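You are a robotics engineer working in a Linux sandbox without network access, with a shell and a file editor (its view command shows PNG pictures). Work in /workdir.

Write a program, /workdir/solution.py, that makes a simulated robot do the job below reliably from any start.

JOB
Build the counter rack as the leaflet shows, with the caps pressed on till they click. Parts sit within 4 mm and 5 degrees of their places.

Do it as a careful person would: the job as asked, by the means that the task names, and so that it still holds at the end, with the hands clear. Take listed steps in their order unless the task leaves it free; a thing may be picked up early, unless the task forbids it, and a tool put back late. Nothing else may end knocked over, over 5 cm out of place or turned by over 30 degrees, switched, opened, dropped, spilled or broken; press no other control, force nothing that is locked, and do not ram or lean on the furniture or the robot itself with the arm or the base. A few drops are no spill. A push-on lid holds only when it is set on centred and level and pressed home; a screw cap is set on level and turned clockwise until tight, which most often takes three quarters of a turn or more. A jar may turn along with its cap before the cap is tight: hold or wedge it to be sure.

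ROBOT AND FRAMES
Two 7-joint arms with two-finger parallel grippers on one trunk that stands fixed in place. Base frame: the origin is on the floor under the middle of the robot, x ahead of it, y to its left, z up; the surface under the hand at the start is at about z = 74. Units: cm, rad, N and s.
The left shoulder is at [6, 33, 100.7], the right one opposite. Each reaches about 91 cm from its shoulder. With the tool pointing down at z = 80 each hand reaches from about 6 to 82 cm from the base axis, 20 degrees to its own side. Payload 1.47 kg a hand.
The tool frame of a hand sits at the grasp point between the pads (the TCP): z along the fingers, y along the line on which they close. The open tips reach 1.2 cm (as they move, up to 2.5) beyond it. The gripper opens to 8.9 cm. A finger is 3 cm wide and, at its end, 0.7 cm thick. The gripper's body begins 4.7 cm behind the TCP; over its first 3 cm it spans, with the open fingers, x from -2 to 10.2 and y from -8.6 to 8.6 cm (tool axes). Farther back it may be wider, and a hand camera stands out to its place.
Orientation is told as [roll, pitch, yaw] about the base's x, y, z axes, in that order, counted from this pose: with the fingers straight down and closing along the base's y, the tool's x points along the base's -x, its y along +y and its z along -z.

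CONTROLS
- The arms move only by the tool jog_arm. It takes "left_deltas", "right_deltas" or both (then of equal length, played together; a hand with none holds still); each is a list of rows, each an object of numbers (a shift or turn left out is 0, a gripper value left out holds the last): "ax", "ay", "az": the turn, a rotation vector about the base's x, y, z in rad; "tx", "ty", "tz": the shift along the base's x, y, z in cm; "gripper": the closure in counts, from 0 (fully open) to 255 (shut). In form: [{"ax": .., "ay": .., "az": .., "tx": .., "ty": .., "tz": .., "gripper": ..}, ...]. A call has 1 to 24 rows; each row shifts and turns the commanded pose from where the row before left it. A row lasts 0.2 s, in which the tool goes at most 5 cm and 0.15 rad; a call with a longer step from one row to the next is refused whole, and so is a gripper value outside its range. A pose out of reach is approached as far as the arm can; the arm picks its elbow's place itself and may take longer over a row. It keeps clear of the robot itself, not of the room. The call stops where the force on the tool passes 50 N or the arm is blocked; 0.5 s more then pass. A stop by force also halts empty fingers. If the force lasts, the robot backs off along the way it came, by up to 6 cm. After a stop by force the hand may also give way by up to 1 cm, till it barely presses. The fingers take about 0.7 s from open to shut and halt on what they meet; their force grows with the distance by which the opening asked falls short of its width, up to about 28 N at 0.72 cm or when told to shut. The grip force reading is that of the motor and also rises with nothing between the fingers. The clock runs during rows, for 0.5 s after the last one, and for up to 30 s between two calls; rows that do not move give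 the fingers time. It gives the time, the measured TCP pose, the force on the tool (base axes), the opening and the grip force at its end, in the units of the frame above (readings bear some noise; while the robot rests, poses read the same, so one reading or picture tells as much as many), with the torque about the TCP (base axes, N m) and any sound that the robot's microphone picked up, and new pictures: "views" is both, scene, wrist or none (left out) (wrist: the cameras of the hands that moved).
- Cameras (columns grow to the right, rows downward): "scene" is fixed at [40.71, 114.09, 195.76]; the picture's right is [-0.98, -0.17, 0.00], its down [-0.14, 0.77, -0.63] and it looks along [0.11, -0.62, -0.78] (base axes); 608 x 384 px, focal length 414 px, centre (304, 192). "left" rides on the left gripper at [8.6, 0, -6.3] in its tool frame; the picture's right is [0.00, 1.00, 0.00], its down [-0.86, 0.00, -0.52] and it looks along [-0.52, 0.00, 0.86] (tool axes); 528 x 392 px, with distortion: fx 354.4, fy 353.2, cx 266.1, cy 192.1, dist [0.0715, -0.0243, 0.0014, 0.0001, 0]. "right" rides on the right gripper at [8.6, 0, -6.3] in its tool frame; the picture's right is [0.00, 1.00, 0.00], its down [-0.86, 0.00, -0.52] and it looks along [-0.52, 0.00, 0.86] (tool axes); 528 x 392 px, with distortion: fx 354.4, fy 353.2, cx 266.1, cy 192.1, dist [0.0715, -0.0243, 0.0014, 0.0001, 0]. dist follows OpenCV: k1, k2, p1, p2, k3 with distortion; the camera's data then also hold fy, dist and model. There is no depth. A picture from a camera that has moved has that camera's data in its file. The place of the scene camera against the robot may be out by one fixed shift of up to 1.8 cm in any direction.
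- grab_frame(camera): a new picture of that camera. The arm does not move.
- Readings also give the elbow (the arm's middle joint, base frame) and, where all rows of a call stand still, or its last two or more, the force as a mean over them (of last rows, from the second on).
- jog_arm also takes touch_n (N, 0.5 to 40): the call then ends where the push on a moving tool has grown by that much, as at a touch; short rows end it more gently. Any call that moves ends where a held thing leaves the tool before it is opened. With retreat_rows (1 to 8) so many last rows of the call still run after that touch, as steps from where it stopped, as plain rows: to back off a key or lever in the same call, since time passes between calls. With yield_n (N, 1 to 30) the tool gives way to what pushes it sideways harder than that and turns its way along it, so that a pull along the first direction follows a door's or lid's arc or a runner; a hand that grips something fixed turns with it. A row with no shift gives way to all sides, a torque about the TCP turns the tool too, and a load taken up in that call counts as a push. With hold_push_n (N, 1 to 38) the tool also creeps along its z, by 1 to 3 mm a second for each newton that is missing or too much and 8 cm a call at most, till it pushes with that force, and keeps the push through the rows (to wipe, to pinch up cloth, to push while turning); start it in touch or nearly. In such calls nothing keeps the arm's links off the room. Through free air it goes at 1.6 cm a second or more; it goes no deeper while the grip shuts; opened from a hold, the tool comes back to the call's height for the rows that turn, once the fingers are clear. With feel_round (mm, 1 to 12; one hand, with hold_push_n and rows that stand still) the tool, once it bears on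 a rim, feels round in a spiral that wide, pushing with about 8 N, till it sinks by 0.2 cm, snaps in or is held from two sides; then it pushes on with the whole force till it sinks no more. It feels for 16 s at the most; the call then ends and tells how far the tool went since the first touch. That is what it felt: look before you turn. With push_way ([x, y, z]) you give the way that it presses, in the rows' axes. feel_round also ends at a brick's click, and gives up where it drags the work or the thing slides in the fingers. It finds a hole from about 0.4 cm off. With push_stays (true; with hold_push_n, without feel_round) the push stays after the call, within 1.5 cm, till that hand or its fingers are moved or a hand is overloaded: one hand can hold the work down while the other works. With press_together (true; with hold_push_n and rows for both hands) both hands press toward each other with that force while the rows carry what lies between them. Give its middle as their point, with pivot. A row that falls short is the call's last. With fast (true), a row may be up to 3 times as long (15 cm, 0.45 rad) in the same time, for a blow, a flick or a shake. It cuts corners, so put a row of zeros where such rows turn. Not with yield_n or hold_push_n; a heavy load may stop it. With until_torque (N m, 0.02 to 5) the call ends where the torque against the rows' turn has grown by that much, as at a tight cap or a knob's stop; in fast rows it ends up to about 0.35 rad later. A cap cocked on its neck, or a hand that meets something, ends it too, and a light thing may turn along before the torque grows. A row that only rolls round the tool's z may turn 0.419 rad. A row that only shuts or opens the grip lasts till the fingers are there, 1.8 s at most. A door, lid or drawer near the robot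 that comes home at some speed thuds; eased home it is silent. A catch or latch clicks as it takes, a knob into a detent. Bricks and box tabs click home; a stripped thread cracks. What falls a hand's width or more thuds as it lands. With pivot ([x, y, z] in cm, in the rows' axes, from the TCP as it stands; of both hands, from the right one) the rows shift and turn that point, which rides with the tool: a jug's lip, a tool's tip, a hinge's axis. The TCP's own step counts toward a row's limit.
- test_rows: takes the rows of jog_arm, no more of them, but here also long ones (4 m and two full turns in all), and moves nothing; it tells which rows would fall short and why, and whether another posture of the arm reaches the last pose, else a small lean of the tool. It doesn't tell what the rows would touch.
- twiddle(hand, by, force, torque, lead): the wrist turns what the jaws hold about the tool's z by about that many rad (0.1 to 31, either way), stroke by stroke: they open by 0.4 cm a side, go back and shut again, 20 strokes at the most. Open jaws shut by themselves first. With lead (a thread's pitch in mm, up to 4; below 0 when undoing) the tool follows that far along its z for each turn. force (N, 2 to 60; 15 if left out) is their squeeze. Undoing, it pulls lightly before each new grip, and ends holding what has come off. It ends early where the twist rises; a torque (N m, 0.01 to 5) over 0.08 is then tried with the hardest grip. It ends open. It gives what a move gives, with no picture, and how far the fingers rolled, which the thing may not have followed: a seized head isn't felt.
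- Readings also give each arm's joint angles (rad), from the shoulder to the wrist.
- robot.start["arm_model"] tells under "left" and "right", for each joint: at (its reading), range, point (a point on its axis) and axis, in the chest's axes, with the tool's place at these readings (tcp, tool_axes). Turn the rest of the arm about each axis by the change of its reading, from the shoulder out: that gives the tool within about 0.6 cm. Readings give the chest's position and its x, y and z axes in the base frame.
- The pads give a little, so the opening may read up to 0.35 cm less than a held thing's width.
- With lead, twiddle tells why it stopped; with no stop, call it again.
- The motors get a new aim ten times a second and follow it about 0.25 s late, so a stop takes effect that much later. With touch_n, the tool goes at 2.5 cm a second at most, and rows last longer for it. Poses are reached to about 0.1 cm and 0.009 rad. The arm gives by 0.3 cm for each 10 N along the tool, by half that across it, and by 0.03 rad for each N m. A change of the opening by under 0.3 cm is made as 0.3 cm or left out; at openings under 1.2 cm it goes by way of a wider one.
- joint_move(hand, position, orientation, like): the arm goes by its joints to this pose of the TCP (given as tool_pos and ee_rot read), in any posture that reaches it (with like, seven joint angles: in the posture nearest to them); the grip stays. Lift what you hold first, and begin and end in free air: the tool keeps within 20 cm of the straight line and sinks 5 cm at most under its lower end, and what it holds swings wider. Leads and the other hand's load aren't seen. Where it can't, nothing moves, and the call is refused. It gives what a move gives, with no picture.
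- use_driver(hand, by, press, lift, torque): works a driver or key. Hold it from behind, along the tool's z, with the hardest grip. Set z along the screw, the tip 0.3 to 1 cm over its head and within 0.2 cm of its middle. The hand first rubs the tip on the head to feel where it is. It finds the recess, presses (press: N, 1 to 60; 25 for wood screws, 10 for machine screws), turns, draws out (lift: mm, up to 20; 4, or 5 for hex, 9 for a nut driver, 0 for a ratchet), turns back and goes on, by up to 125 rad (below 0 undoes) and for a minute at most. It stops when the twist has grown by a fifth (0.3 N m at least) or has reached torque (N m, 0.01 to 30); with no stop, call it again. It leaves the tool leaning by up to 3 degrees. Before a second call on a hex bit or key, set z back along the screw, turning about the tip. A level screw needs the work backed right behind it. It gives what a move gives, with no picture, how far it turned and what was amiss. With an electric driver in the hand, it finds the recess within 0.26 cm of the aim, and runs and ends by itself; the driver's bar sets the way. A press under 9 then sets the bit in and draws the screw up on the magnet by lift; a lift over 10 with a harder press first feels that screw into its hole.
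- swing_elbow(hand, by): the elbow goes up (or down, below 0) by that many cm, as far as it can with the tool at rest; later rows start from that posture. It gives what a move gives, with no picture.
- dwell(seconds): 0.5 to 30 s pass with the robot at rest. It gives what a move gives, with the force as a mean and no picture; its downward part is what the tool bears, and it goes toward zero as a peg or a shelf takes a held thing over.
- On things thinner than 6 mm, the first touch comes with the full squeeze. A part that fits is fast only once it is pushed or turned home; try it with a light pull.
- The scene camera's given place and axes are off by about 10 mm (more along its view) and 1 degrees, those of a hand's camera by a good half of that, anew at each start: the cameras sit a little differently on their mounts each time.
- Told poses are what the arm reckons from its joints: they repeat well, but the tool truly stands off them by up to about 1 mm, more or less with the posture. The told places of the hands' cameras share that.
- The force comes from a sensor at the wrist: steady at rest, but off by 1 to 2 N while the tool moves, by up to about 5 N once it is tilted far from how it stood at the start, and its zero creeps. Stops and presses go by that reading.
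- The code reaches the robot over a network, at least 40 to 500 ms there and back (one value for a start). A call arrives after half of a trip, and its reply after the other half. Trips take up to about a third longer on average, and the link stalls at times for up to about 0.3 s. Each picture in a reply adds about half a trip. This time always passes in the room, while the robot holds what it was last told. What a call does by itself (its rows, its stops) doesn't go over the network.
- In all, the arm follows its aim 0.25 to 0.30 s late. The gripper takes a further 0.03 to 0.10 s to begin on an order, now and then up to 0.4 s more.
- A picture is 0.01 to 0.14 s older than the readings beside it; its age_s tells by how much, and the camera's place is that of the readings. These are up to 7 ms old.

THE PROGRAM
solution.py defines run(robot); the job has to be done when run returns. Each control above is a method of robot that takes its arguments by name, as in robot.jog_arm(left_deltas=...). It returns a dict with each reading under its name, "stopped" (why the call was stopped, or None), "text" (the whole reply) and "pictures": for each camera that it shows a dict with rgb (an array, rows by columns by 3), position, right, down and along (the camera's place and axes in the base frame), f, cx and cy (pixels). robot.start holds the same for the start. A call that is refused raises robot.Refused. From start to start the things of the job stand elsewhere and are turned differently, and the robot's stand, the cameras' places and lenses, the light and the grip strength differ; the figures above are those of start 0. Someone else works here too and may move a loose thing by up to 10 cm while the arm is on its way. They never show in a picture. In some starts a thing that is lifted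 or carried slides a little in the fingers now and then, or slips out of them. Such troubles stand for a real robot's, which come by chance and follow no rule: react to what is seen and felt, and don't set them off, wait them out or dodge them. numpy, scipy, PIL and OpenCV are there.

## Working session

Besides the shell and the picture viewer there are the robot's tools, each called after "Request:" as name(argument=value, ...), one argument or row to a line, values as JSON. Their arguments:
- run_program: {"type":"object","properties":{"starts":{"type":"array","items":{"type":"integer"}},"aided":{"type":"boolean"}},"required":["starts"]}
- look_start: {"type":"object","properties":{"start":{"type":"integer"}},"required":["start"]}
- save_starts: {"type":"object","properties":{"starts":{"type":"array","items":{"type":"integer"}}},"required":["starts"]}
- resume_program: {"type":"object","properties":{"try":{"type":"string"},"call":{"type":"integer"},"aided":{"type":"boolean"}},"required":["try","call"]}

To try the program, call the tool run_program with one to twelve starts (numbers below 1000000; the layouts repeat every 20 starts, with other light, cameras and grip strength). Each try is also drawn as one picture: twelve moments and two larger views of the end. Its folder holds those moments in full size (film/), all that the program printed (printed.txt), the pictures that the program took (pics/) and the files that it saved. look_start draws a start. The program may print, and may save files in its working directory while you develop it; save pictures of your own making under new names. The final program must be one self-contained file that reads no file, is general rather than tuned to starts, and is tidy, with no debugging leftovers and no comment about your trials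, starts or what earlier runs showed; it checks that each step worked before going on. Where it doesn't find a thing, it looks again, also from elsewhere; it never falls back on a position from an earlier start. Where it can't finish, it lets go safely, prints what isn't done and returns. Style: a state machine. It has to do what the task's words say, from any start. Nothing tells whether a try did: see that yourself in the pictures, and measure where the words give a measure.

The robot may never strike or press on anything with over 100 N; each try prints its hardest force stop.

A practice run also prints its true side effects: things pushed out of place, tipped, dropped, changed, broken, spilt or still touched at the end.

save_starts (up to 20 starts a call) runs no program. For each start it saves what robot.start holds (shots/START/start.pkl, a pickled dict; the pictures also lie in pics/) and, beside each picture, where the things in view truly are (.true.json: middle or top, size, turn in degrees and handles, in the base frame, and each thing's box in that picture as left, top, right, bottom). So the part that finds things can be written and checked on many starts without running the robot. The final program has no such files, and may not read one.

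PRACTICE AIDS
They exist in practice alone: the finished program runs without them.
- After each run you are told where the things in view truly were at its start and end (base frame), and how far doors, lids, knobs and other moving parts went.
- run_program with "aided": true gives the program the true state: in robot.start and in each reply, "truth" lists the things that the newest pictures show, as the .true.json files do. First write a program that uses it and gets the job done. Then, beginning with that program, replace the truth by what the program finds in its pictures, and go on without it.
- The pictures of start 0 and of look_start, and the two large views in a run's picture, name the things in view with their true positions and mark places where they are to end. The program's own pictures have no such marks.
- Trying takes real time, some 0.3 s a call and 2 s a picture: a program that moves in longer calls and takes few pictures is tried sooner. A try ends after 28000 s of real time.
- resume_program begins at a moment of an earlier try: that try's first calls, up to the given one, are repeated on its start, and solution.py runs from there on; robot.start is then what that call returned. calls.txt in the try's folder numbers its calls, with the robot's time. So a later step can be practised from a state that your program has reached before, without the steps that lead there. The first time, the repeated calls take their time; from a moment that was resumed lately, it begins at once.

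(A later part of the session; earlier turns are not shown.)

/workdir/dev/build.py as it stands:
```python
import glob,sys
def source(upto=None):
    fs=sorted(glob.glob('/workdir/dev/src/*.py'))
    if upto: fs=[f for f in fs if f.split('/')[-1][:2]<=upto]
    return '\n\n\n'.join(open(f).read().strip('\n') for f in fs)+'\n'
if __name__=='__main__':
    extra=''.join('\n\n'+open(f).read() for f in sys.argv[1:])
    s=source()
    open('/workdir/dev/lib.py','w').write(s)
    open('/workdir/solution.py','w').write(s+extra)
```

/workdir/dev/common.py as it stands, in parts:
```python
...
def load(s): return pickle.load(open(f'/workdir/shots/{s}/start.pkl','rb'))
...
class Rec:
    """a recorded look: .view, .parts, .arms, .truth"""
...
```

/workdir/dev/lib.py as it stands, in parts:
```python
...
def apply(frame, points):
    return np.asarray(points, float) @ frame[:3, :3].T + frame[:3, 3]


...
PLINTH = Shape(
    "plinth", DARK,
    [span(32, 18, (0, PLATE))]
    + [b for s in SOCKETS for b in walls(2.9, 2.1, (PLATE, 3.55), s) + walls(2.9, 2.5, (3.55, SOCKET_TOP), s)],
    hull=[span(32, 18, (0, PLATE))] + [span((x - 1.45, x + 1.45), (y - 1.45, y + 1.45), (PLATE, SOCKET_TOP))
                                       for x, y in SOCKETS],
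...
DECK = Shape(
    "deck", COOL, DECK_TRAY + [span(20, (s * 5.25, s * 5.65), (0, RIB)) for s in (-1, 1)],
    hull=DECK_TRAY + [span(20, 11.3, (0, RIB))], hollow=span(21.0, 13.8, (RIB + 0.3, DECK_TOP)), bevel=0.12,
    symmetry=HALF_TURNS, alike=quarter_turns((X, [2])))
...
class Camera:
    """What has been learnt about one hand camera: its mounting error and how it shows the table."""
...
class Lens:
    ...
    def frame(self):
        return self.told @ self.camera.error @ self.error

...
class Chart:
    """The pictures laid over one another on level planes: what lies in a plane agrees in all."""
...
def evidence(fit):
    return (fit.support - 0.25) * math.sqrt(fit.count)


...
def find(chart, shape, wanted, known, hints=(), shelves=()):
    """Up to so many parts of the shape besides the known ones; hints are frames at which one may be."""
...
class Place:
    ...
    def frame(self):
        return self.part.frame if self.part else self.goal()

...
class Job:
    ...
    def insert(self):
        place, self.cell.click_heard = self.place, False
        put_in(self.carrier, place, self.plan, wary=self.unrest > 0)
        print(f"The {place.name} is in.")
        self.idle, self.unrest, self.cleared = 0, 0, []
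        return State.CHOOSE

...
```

```bash
cd /workdir && cat dev/src/45_fit.py; cat dev/common.py
```

```text
# --------------------------------------------------------------------------------------
# Fitting a part's edges to pictures
# --------------------------------------------------------------------------------------

Trace = namedtuple("Trace", "index points slopes offsets weights outline")
Fit = namedtuple("Fit", "frame support count")

COLOUR_AXES = np.array([[0.33, 0.34, 0.33], [-1.0, 2.0, -1.0], [-0.6, 0.0, 0.6]], np.float32).T
PROFILE_STEP, SAMPLE_PIXELS = 0.5, 5.0
CANDIDATES = 4
TELLING_CONTRAST = {BLUE: 0.11, DARK: 0.11, WOOD: 0.11, LIGHT: 0.11, COOL: 0.06}


def visible_edges(lens, shape, frame, blockers):
    """The edge samples that a camera sees: their numbers, places and outward ways, and which are on the outline."""
    points = apply(frame, shape.points)
    rays = lens.frame[:3, 3] - points
    index = np.nonzero(shape.spacing * lens.focal[0] > SAMPLE_PIXELS * norm(rays))[0]
    points, normals, rays, printed = points[index], shape.normals[index] @ frame[:3, :3].T, unit(rays[index]), shape.printed[index]
    facing = dot(normals, rays[:, None])
    facing[printed] = facing[printed, :1] - 0.15
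    seen = (facing.max(1) > 0.1) & lens.holds(lens.project(points), 4)
    index, points, normals, rays, facing = (column[seen] for column in (index, points, normals, rays, facing))
    corner = normals.sum(1)
    free = lens.unblocked(points + 0.03 * corner, [(frame, shape.boxes), *blockers])
    outline = facing.min(1) < 0.0
    outward = unit(cross(cross(normals[:, 0], normals[:, 1]), rays))
    outward *= np.where(dot(outward, np.where(shape.printed[index, None], normals[:, 1], corner)) < 0, -1, 1)[:, None]
    bulge = np.where(outline[:, None], outward, corner / math.sqrt(2))
    points = points + shape.bevel * (bulge - corner)
    back, eye, tested = inverse(frame), lens.frame[:3, 3], free & outline
    outline[tested] = ~pierces(apply(back, eye), apply(back, 3 * (points + 0.1 * outward)[tested] - 2 * eye), shape.boxes)
    return index[free], points[free], outward[free], outline[free]


def trace(view, shape, frame, blockers, reach):
    """Looks across each visible edge of the model for edges in the picture, up to reach pixels off."""
    index, points, outward, outline = visible_edges(view, shape, frame, blockers)
    if not len(index):
        return None
    pixels = view.project(points)
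    gradients = (view.project(points[:, None] + 0.01 * np.eye(3)) - pixels[:, None]) / 0.01
    along = unit(np.einsum("ni,nij->nj", shape.tangents[index] @ frame[:3, :3].T, gradients))
    across = along[:, ::-1] * (1, -1)
    slopes = np.einsum("nij,nj->ni", gradients, across)
    sign = np.where(dot(slopes, outward) < 0, -1, 1)[:, None]
    across, slopes = across * sign, slopes * sign

    steps = np.arange(-reach - 2, reach + 2.01, PROFILE_STEP)
    line = pixels[:, None] + steps[:, None] * across[:, None]
    profile = sum(sample(view.rgb, line + shift * along[:, None]) for shift in (-1.6, -0.5, 0.5, 1.6)) / 4 @ COLOUR_AXES
    profile[..., 1:] = cv2.blur(np.ascontiguousarray(profile[..., 1:]), (3, 1)) * 0.6
    change = norm(profile[:, 4:] + profile[:, 3:-1] - profile[:, 1:-3] - profile[:, :-4])
    level = profile[:, 2:-2, 0] + 25
    before, peak, after = change[:, :-2], change[:, 1:-1], change[:, 2:]
    contrast = np.where((peak > before) & (peak >= after) & view.holds(line[:, 3:-3], 1), peak / level[:, 1:-1], 0)
    best = np.argsort(-contrast, 1)[:, :CANDIDATES]
    before, peak, after, contrast = (np.take_along_axis(v, best, 1) for v in (before, peak, after, contrast))
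    offsets = steps[3:-3][best] + PROFILE_STEP * np.clip((after - before) / (4 * peak - 2 * (before + after) + 1e-6), -1, 1)

    own = view.classes[shape.colour]
    inner, outer = (sample(own, pixels[:, None] + (offsets + side)[..., None] * across[:, None]) for side in (-1.6, 1.8))
    likeness = np.where(outline[:, None], (0.15 + 0.85 * inner) * (1 - 0.35 * outer), 0.08 + 0.62 * inner * outer)
    brightening = np.take_along_axis(profile[:, 5:-1, 0] - profile[:, 1:-5, 0], best, 1) > 0
    likeness = np.where(shape.printed[index, None], brightening * ramp(contrast, 0.1, 0.3), likeness)
    weights = contrast ** 2 / (contrast ** 2 + TELLING_CONTRAST[shape.colour] ** 2) * likeness
    return Trace(index, points, slopes, offsets, weights, outline)


def motion_slopes(found, centre):
    """Pixels of edge shift for each unit of shift of the part and of turn about the centre."""
    return np.hstack([found.slopes, cross(found.points - centre, found.slopes)])


def associate(offsets, weights, predicted, blur):
    """Soft choice among the picture's edges: for each sample its weight, aim and degree of match."""
    match = weights * np.exp(-0.5 * ((offsets - predicted[..., None]) / blur) ** 2)
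    total = match.sum(-1)
    return total / (total + 0.12), (match * offsets).sum(-1) / (total + 1e-12), match.max(-1)


def moved(frame, step, centre):
    return shifted(turned(frame, step[3:], centre), step[:3])


def on_table(shift, spin):
    """The ways in which a thing that rests on a level surface can be off."""
    return np.diag([shift, shift, 0, 0, 0, spin])[:, [0, 1, 5]]


def any_way(shift, spin):
    return np.diag([shift] * 3 + [spin] * 3)


def fit_pose(views, shape, frame, freedom, blockers=(), reaches=(8, 3), centre=None, starts=24):
    """Moves the model onto the pictures' edges.

    The columns of freedom are the ways in which the pose may be off, each as long as is to be
    expected. The result tells how well the edges match and how many of them are in sight.
    """
    centre = apply(frame, shape.middle) if centre is None else centre
    random = np.random.default_rng(0)
    size = freedom.shape[1]
    state, result = np.zeros(size), Fit(frame, 0.0, 0)
    for number, reach in enumerate(reaches):
        now = moved(frame, freedom @ state, centre)
        found = [t for t in (trace(view, shape, now, blockers, reach) for view in views) if t]
        if sum(len(t.index) for t in found) < 8:
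            return Fit(now, 0.0, 0)
        slopes = np.vstack([motion_slopes(t, centre + (freedom @ state)[:3]) for t in found]) @ freedom
        offsets, weights = np.vstack([t.offsets for t in found]), np.vstack([t.weights for t in found])
        telling = np.concatenate([np.where(t.outline | shape.printed[t.index], 1.0, 0.2) for t in found])
        products = (slopes[:, :, None] * slopes[:, None]).reshape(len(slopes), -1)
        steps = random.normal(size=(starts if number == 0 else max(1, starts // 4), size))
        steps *= np.minimum(1, 0.5 * reach / (np.abs(steps @ slopes.T).mean(1, keepdims=True) + 1e-9))
        steps[0] = 0
        for blur in np.geomspace(max(0.3 * reach, 0.9), 0.7, 9 if reach > 3 else 5):
            share, aim, _ = associate(offsets, weights, steps @ slopes.T, blur)
            share /= (1.5 * blur) ** 2
            information = (share @ products).reshape(-1, size, size) + np.eye(size)
            steps = np.linalg.solve(information, ((share * aim) @ slopes - state)[..., None])[..., 0]
        match = associate(offsets, weights, steps @ slopes.T, 0.8)[2]
        best = np.argmax(match.sum(1) - 0.4 * dot(steps + state, steps + state))
        state = state + steps[best]
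        result = Fit(moved(frame, freedom @ state, centre), match[best] @ telling / telling.sum(), telling.sum())
    return result


Unknown = namedtuple("Unknown", "parts freedom centre")


def adjust(views, unknowns, scenery, reaches, wobble=0.05, mounting=0.0):
    """Refines the poses of several parts together with the pictures' own small errors.

    Each unknown moves its parts as one. With mounting above zero, the cameras' mountings are refined too.
    """
    cameras = list(dict.fromkeys(view.camera for view in views))
    freedoms = ([any_way(mounting, 0.024 * mounting)] * len(cameras) + [any_way(wobble, 0.024 * wobble)] * len(views)
                + [unknown.freedom for unknown in unknowns])
    ends = np.cumsum([freedom.shape[1] for freedom in freedoms])
    columns = np.split(np.arange(ends[-1]), ends[:-1])
    first_view, first_unknown = len(cameras), len(cameras) + len(views)
    parts = list(dict.fromkeys(part for unknown in unknowns for part in unknown.parts))
    everything = list(dict.fromkeys([*parts, *scenery]))
    state = np.zeros(ends[-1])
    for reach in reaches:
        blocks = []
        for (number, view), part in itertools.product(enumerate(views, first_view), parts):
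            found = trace(view, part.shape, part.frame, [other.blocker for other in everything if other is not part], reach)
            if found:
                eye = -motion_slopes(found, view.frame[:3, 3]) @ np.kron(np.eye(2), view.frame[:3, :3])
                motions = {cameras.index(view.camera): eye, number: eye}
                motions.update((k, motion_slopes(found, unknown.centre))
                               for k, unknown in enumerate(unknowns, first_unknown) if part in unknown.parts)
                blocks.append((np.concatenate([columns[k] for k in motions]),
                               np.hstack([motion @ freedoms[k] for k, motion in motions.items()]), found))
        step = np.zeros_like(state)
        for blur in np.geomspace(max(0.4 * reach, 0.9), 0.7, 7):
            information, pull = np.eye(len(state)), -state
            for used, slopes, found in blocks:
                share, aim, _ = associate(found.offsets, found.weights, slopes @ step[used], blur)
                weighted = slopes.T * share / (1.5 * blur) ** 2
                information[np.ix_(used, used)] += weighted @ slopes
                pull[used] += weighted @ aim
            step = np.linalg.solve(information, pull)
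        state = state + step
        changes = [freedom @ step[used] for freedom, used in zip(freedoms, columns)]
        for owner, change in zip([*cameras, *views], changes):
            owner.error = owner.error @ pose(change[:3], turn(change[3:]))
        for unknown, change in zip(unknowns, changes[first_unknown:]):
            for part in unknown.parts:
                part.frame = moved(part.frame, change, unknown.centre)


def calibrate(views, parts, scenery, reaches):
    """Refines the cameras' mountings on parts that rest on the table."""
    adjust(views, [Unknown([part], on_table(1.0, 0.1), part.centre) for part in parts], scenery, reaches, mounting=0.5)
import pickle, json, numpy as np, cv2
def load(s): return pickle.load(open(f'/workdir/shots/{s}/start.pkl','rb'))
def truth(s):
    out=[]
    for c in ['scene','left','right']:
        for t in json.load(open(f'/workdir/shots/{s}/pics/000_{c}.true.json'))['things']:
            if not any(o['name']==t['name'] and o['centre']==t['centre'] for o in out): out.append(t)
    return sorted(out,key=lambda t:t['name'])
def save(name,rgb): cv2.imwrite(f'/workdir/tmp/{name}.png',np.ascontiguousarray(rgb[...,::-1]))
def recs(n):
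    import glob
    return pickle.load(open(glob.glob(f'/workdir/runs/{n:03d}_*/rec.pkl')[0],'rb'))
def sheet(name,ims,cols=3,k=1.0):
    h=max(i.shape[0] for i in ims); w=max(i.shape[1] for i in ims)
    L=[np.pad(i,((0,h-i.shape[0]),(0,w-i.shape[1]),(0,0))) for i in ims]
    while len(L)%cols: L.append(L[0]*0)
    a=np.vstack([np.hstack(L[i:i+cols]) for i in range(0,len(L),cols)])
    if k!=1: a=cv2.resize(a,None,fx=k,fy=k,interpolation=cv2.INTER_CUBIC if k>1 else cv2.INTER_AREA)
    save(name,a)
def true_parts(T):
    """(shape, frame) from truth list; lying uprights are skipped"""
    import lib as L
    out=[]
    for t in T:
        sh={'rack upright':L.UPRIGHT,'rack beam':L.BEAM,'rack deck':L.DECK,'upright cap':L.CAP,'rack plinth':L.PLINTH,'upright holder':L.HOLDER}.get(t['name'])
        if sh is None or t['tilt']>3: continue
        R=L.turn(L.Z*(t['yaw']+90*(sh is L.HOLDER))*L.DEG)
        out.append((sh,L.pose(np.array(t['centre'])-R@sh.bounds.mean(1),R)))
    return out
def tool_of(state,h):
    import lib as L
    return L.pose(state[h+'_tool_pos'],L.Rotation.from_euler('xyz',state[h+'_ee_rot']).as_matrix()@L.TOOL_DOWN)
def view_of(r,cams):
    import lib as L
    h=r['h']; fb=L.finger_boxes(r['state'][h+'_opening'])[:8].copy(); fb[...,0]-=.1; fb[...,1]+=.1
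    return L.View(r['pic'],cams[h],[(tool_of(r['state'],h),fb)])
def overlay(view,parts,k=2,gamma=0.7,crop=None):
    import lib as L
    im=cv2.resize((255*(view.rgb/255)**gamma).astype(np.uint8),None,fx=k,fy=k,interpolation=cv2.INTER_CUBIC)
    for p in parts:
        i,P,o,ol=L.visible_edges(view,p.shape,p.frame,[q.blocker for q in parts if q is not p])
        for (u,v),a in zip((view.project(P)+.5)*k-.5,ol):
            cv2.circle(im,(int(u*16),int(v*16)),16,(255,0,0) if a else (255,255,0),-1,cv2.LINE_AA,4)
    if crop is not None:
        x0,y0,x1,y1=crop; im=im[int(y0*k):int(y1*k),int(x0*k):int(x1*k)]
    return im
def measure_faces(views,parts,shape,reach=3,blur=0.8):
    """offsets of each box face from the edge residuals"""
    import lib as L
    n=len(shape.boxes)*6; A=np.eye(n)*1e-2; b=np.zeros(n); D=[]
    for p in parts:
        if p.shape is not shape: continue
        for v in views:
            t=L.trace(v,shape,p.frame,[q.blocker for q in parts if q is not p],reach)
            if not t: continue
            t=L.Trace(*[x[~shape.printed[t.index]] for x in t]); J=np.zeros((len(t.index),n)); g=t.slopes@p.frame[:3,:3]
            for k in range(2):
                N=shape.normals[t.index,k]; ax=np.abs(N).argmax(1); side=(N.sum(1)>0).astype(int)
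                J[np.arange(len(ax)),shape.owner[t.index]*6+ax*2+side]=g[np.arange(len(ax)),ax]
            D.append((J,t.offsets,t.weights))
    J,O,W=[np.vstack(x) for x in zip(*D)]; x=np.zeros(n)
    for bl in np.geomspace(reach/2,blur,10):
        s,a,_=L.associate(O,W,J@x,bl); H=(J.T*s)@J+np.eye(n)*10; x=np.linalg.solve(H,(J.T*s)@a)
    return shape.boxes+x.reshape(-1,3,2),np.sqrt(np.diag(np.linalg.inv(H))).reshape(-1,3,2)
def survey(s):
    import glob
    return pickle.load(open(sorted(glob.glob(f'/workdir/runs/00[678]_start{s}/rec.pkl'))[-1],'rb'))
def survey_views(s):
    import lib as L
    cams={'left':L.Camera(),'right':L.Camera()}
    return [L.View(r['pic'],cams[r['h']],r['blockers']) for r in survey(s)]
def found_parts(s):
    """parts as detected in the recorded survey, or from the truth where there is none"""
    import lib as L, os
    SH={x.name:x for x in (L.PLINTH,L.UPRIGHT,L.BEAM,L.DECK,L.CAP,L.HOLDER,L.LEAFLET)}
    if os.path.exists(f'/workdir/tmp/found{s}.pkl'): return [L.Part(SH[n],f) for n,f in pickle.load(open(f'/workdir/tmp/found{s}.pkl','rb'))]
    P=[L.Part(*p) for p in true_parts(truth(s))]
    if not any(p.shape is L.PLINTH for p in P): P.append(L.Part(L.PLINTH,L.pose((71,10,74),L.turn(-L.Z*np.pi/2))))
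    P=[L.Part(p.shape,p.shape.resting(p.frame,74.)) for p in P]
    ref=found_parts(14); d=[p for p in P if p.shape is L.PLINTH][0].centre-ref[0].centre
    return P+[L.Part(p.shape,L.shifted(p.frame,d*(1,1,0))) for p in ref if p.shape in (L.LEAFLET,L.HOLDER) and not any(q.shape is p.shape for q in P)]
class Rec:
    """a recorded look: .view, .parts, .arms, .truth"""
    def __init__(s,run,n,cams=None):
        import lib as L, glob
        d=pickle.load(open(glob.glob(f'/workdir/runs/{run}/rec/{n}.pkl')[0],'rb')); s.d=d; s.h=d['h']
        SH={x.name:x for x in (L.PLINTH,L.UPRIGHT,L.BEAM,L.DECK,L.CAP,L.HOLDER,L.LEAFLET)}
        cam=(cams or {}).get(s.h) or L.Camera()
        if not cams or s.h not in cams: cam.error=d['error']; cam.table_tone=d['tone']
        if cams is not None: cams[s.h]=cam
        s.view=L.View(d['pic'],cam,d['blockers']); s.truth=d['truth']; s.arms=d['arms']; s.parts=[]
        for nm,f,done in d['parts']:
            s.parts.append(L.Part(SH[nm],f)); s.parts[-1].done=done
def show(run,ns,k=1.5,cols=2,name='a',gamma=.7):
    sheet(name,[overlay(r.view,r.parts,k=k,gamma=gamma) for r in (Rec(run,n) for n in ns)],cols)
def job_at(run,n,robot=None):
    """a Job with the beliefs of a recorded look"""
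    import lib as L
    r=Rec(run,n)
    class R: start=load(int(run.split('start')[1])%20); Refused=Exception
    j=L.Job(robot or R()); c=j.cell; c.unseen=[]; c.parts=r.parts
    for a in c.arms:
        d=r.arms[a.name]; a.tool,a.opening,a.joints,a.grip=d['tool'],d['opening'],d['joints'],d['grip']; a.pinch=a.opening
        a.load=None if d['load'] is None else c.parts[d['load']]
    j.places=L.rack_places([p for p in c.parts if p.shape is L.PLINTH][0])
    for pl in j.places:
        pl.part=next((p for p in c.parts if p.done and p.shape is pl.shape and L.norm(p.centre-L.apply(pl.goal(),p.shape.middle))<1.2),None)
    return j
def job_snap(run,n):
    """a Job with the beliefs of a state snapshot"""
    import lib as L
    d=pickle.load(open(f'/workdir/runs/{run}/snap/{n}.pkl','rb'))
    class R: start=load(int(run.split('start')[1])%20); Refused=Exception
    job=L.Job(R()); cell=job.cell; cell.unseen=[]
    SH={x.name:x for x in (L.PLINTH,L.UPRIGHT,L.BEAM,L.DECK,L.CAP,L.HOLDER,L.LEAFLET)}
    cell.parts=[L.Part(SH[nm],f,dn) for nm,f,dn in d['parts']]; job.places=L.rack_places(cell.parts[0])
    for pl,k in zip(job.places,d['places']): pl.part=None if k is None else cell.parts[k]
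    for pl in job.places[-4:]: pl.clicked=bool(pl.part)
    for a in cell.arms:
        e=d['arms'][a.name]; a.tool,a.opening,a.joints,a.grip,a.pinch=e['tool'],e['opening'],e['joints'],e['grip'],e['pinch']; a.aim=a.tool
        a.load=None if e['load'] is None else cell.parts[e['load']]
    return job
```

```bash
cd /workdir && python3 dev/build.py && cat tmp/v2.py && python3 tmp/v2.py 1.2x2 014_start27:81,3 && ls runs/014_start27/rec | sort -n | head -14 | tr '\n' ' '
```

```text
import sys; sys.path.insert(0,'/workdir/dev')
from common import *
ims=[]
for a in sys.argv[2:]:
    run,ns=a.split(':')
    for n in ns.split(','):
        r=Rec(run,int(n)); ims.append(overlay(r.view,r.parts,k=float(sys.argv[1].split('x')[0]),gamma=.7))
sheet('a',ims,int(sys.argv[1].split('x')[1]))
3.pkl 5.pkl 7.pkl 9.pkl 11.pkl 13.pkl 16.pkl 18.pkl 20.pkl 22.pkl 24.pkl 27.pkl 31.pkl 39.pkl 
```

View /workdir/tmp/a.png

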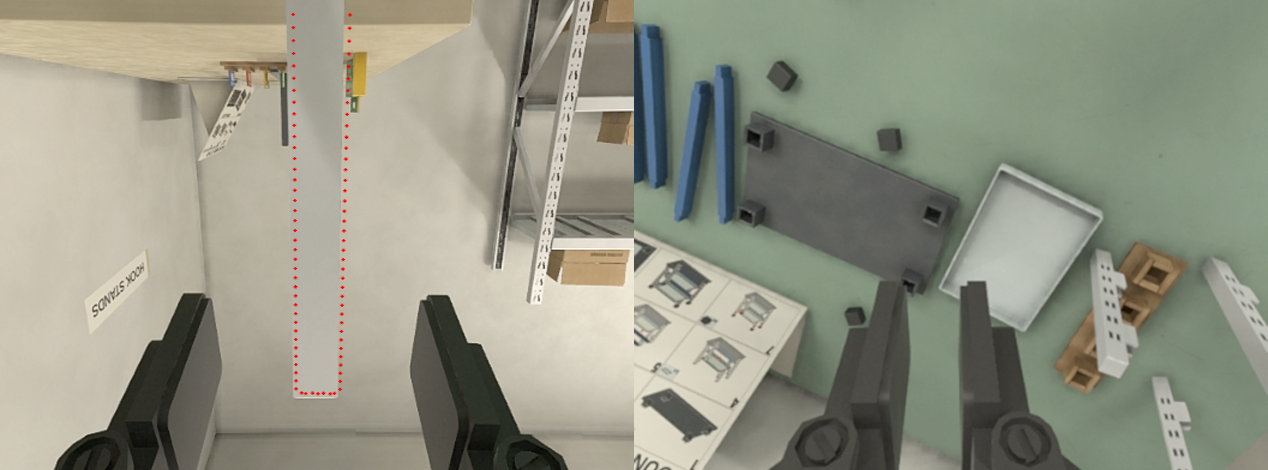

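```bash
cd /workdir && cat > tmp/dk.py <<'E'
import sys; sys.path.insert(0,'/workdir/dev')
from common import *; import lib as L; from lib import *
np.set_printoptions(precision=2,suppress=True,linewidth=200)
run=sys.argv[1]; a,b=map(int,sys.argv[2:4]); import os
ns=sorted(int(x[:-4]) for x in os.listdir(f'runs/{run}/rec')); ns=[n for n in ns if a<=n<=b]
nxt=Rec(run,min(int(x[:-4]) for x in os.listdir(f'runs/{run}/rec') if int(x[:-4])>b))
cams={'left':Camera(),'right':Camera()}
for h in cams: cams[h].error=nxt.arms[h]['error']; cams[h].table_tone=nxt.arms[h]['tone']
V=[Rec(run,n,cams).view for n in ns]
known=[p for p in nxt.parts if p.done and p.shape is PLINTH] if a<10 else [p for p in Rec(run,b).parts]
of=L.fit_pose
def fp(views,shape,frame,freedom,blockers=(),reaches=(8,3),*a,**k):
    r=of(views,shape,frame,freedom,blockers,reaches,*a,**k); print('  ',apply(frame,shape.middle),frame[2,2].round(),reaches,'->',apply(r.frame,shape.middle),r.frame[2,:3],'%.2f %d %.1f'%(r.support,r.count,evidence(r))); return r
L.fit_pose=fp
print([(p.centre,p.frame[2,2]) for p in find(Chart(V),DECK,2 if a<10 else 1,known)])
E
export OMP_NUM_THREADS=1; python3 tmp/dk.py 014_start27 3 27; python3 tmp/dk.py 014_start27 425 458
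```

```text
   [61.17 15.83 75.4 ] 1.0 (7,) -> [61.17 15.82 75.45] [-0.  0.  1.] 0.61 553 8.5
   [61.17 15.83 75.4 ] 1.0 (7, 3, 2) -> [61.17 15.83 75.45] [-0.  0.  1.] 0.61 538 8.3
   [61.17 15.83 75.45] 1.0 (5, 3, 2) -> [61.17 15.83 75.45] [-0.  0.  1.] 0.61 538 8.3
   [61.17 15.83 75.45] -1.0 (5, 3, 2) -> [61.15 15.85 76.3 ] [-0.   -0.01 -1.  ] 0.62 514 8.4
   [61.17 15.83 75.4 ] 1.0 (5, 2) -> [61.17 15.83 75.4 ] [-0.  0.  1.] 0.58 538 7.7
   [ 61.5 -60.5  75.4] 1.0 (7,) -> [ 61.65 -60.5   75.46] [0. 0. 1.] 0.59 295 5.8
   [ 61.5 -60.5  75.4] 1.0 (7, 3, 2) -> [ 61.65 -60.5   75.46] [0. 0. 1.] 0.59 295 5.9
   [ 61.65 -60.5   75.46] 1.0 (5, 3, 2) -> [ 61.65 -60.5   75.46] [0.   0.01 1.  ] 0.59 295 5.9
   [ 61.65 -60.5   75.47] -1.0 (5, 3, 2) -> [ 61.69 -60.54  76.21] [ 0.   -0.01 -1.  ] 0.58 279 5.5
   [ 61.65 -60.5   75.4 ] 1.0 (5, 2) -> [ 61.65 -60.52  75.4 ] [-0. -0.  1.] 0.57 296 5.4
[(array([61.17, 15.83, 75.4 ]), np.float64(1.0000000000000002)), (array([ 61.65, -60.52,  75.4 ]), np.float64(1.0000000000000002))]
   [61.17 15.83 75.4 ] 1.0 (7,) -> [61.09 15.81 75.45] [-0. -0.  1.] 0.57 676 8.4
   [61.17 15.83 75.4 ] 1.0 (7, 3, 2) -> [61.11 15.82 75.45] [-0. -0.  1.] 0.59 698 8.9
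   [61.11 15.82 75.45] 1.0 (5, 3, 2) -> [61.11 15.82 75.45] [-0. -0.  1.] 0.58 698 8.9
   [61.11 15.82 75.46] -1.0 (5, 3, 2) -> [61.11 15.82 76.2 ] [-0. -0. -1.] 0.58 662 8.4
   [61.11 15.82 75.4 ] 1.0 (5, 2) -> [61.11 15.82 75.4 ] [-0.  0.  1.] 0.56 700 8.2
[(array([61.11, 15.82, 75.4 ]), np.float64(1.0))]
```

```bash
cd /workdir/tmp && export OMP_NUM_THREADS=1; ls R.pkl && cat > mv7.py <<'E'
import pickle, numpy as np
R=pickle.load(open('R.pkl','rb')); print(len(R))
def tab(key,edges,sel=lambda r:True):
    print(key,' '.join('%s:%d/%d/%d'%(a,sum(r['bad'] and not r['ref'] for r in S),sum(r['ref'] for r in S),len(S)) for a,b in zip(edges,edges[1:]) for S in [[r for r in R if sel(r) and a<=r[key]<b]]))
ok=lambda r,skip='':all([skip=='q6' or -.85<r['q6']<1.9 and -.85<r['q6s']<1.9, skip=='q4' or .7<r['q4']<2.7 and .7<r['q4s']<2.7, skip=='slack' or r['slack']>.2, skip=='other' or r['other']>3.5, skip=='z' or r['z']<122, skip=='x' or r['x']<80, skip=='up' or r['up']<.3])
tab('other',[-5,0,1,1.5,2,2.5,3,3.5,4,5,7,10,99],lambda r:ok(r,'other'))
tab('q6',[-2,-1.2,-.85,-.5,0,.5,1,1.5,1.7,1.9,2.1,2.4,3.2],lambda r:ok(r,'q6'))
tab('q4',[0,.5,.7,.9,1.2,2,2.4,2.7,3.2],lambda r:ok(r,'q4'))
tab('z',[70,90,100,110,122,130,140,200],lambda r:ok(r,'z'))
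tab('x',[0,30,40,60,70,80,90,200],lambda r:ok(r,'x'))
tab('up',[-1.1,-.5,0,.3,.6,1.1],lambda r:ok(r,'up'))
tab('slack',[0,.15,.2,.3,.5,3],lambda r:ok(r,'slack'))
tab('dq',[0,.3,.6,1,1.5,2,3,9],ok)
print([r for r in R if ok(r) and r['bad']])
E
python3 mv7.py
```

```text
R.pkl
714
other -5:0/0/0 0:0/0/3 1:0/1/4 1.5:0/0/5 2:0/0/5 2.5:0/0/21 3:0/0/33 3.5:0/0/25 4:0/1/41 5:0/0/52 7:0/0/76 10:0/0/130
q6 -2:0/0/0 -1.2:1/0/17 -0.85:1/0/22 -0.5:0/0/19 0:0/0/38 0.5:0/0/94 1:0/1/127 1.5:0/0/30 1.7:0/0/13 1.9:0/0/7 2.1:0/0/10 2.4:0/0/6
q4 0:0/0/0 0.5:0/0/0 0.7:0/0/5 0.9:0/1/24 1.2:0/0/176 2:0/0/92 2.4:0/0/31 2.7:0/0/7
z 70:0/0/37 90:0/0/78 100:0/1/139 110:0/0/70 122:0/0/14 130:0/0/3 140:0/0/5
x 0:0/1/6 30:0/0/14 40:0/0/185 60:0/0/93 70:0/0/26 80:0/0/1 90:0/0/0
up -1.1:0/1/242 -0.5:0/0/76 0:0/0/6 0.3:0/0/0 0.6:0/0/0
slack 0:0/0/3 0.15:0/0/0 0.2:0/0/3 0.3:0/0/26 0.5:0/1/295
dq 0:0/0/19 0.3:0/0/37 0.6:0/1/89 1:0/0/78 1.5:0/0/65 2:0/0/36 3:0/0/0
[{'n': '04/84', 'bad': True, 'ref': True, 'q4': np.float64(1.0946223679471734), 'q6': np.float64(1.4311565600167626), 'q6s': np.float64(0.745), 'q4s': np.float64(1.529), 'slack': np.float64(1.0792230172708241), 'other': np.float64(4.3583150080621635), 'self': np.float64(5.995300039902685), 'x': np.float64(26.468235232136788), 'z': np.float64(104.83370632522376), 'dq': np.float64(0.7269379366801685), 'sv': np.float64(0.2009737379683639), 'svmin': np.float64(0.2009737379683639), 'up': np.float64(-0.9555034451835351), 'up0': np.float64(-0.5696262320059542), 'P0': array([ 59.2629718 , -15.81809247, 111.96489807]), 'P': array([ 26.46823523, -29.12255117, 104.83370633]), 'h': 'left'}]
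```

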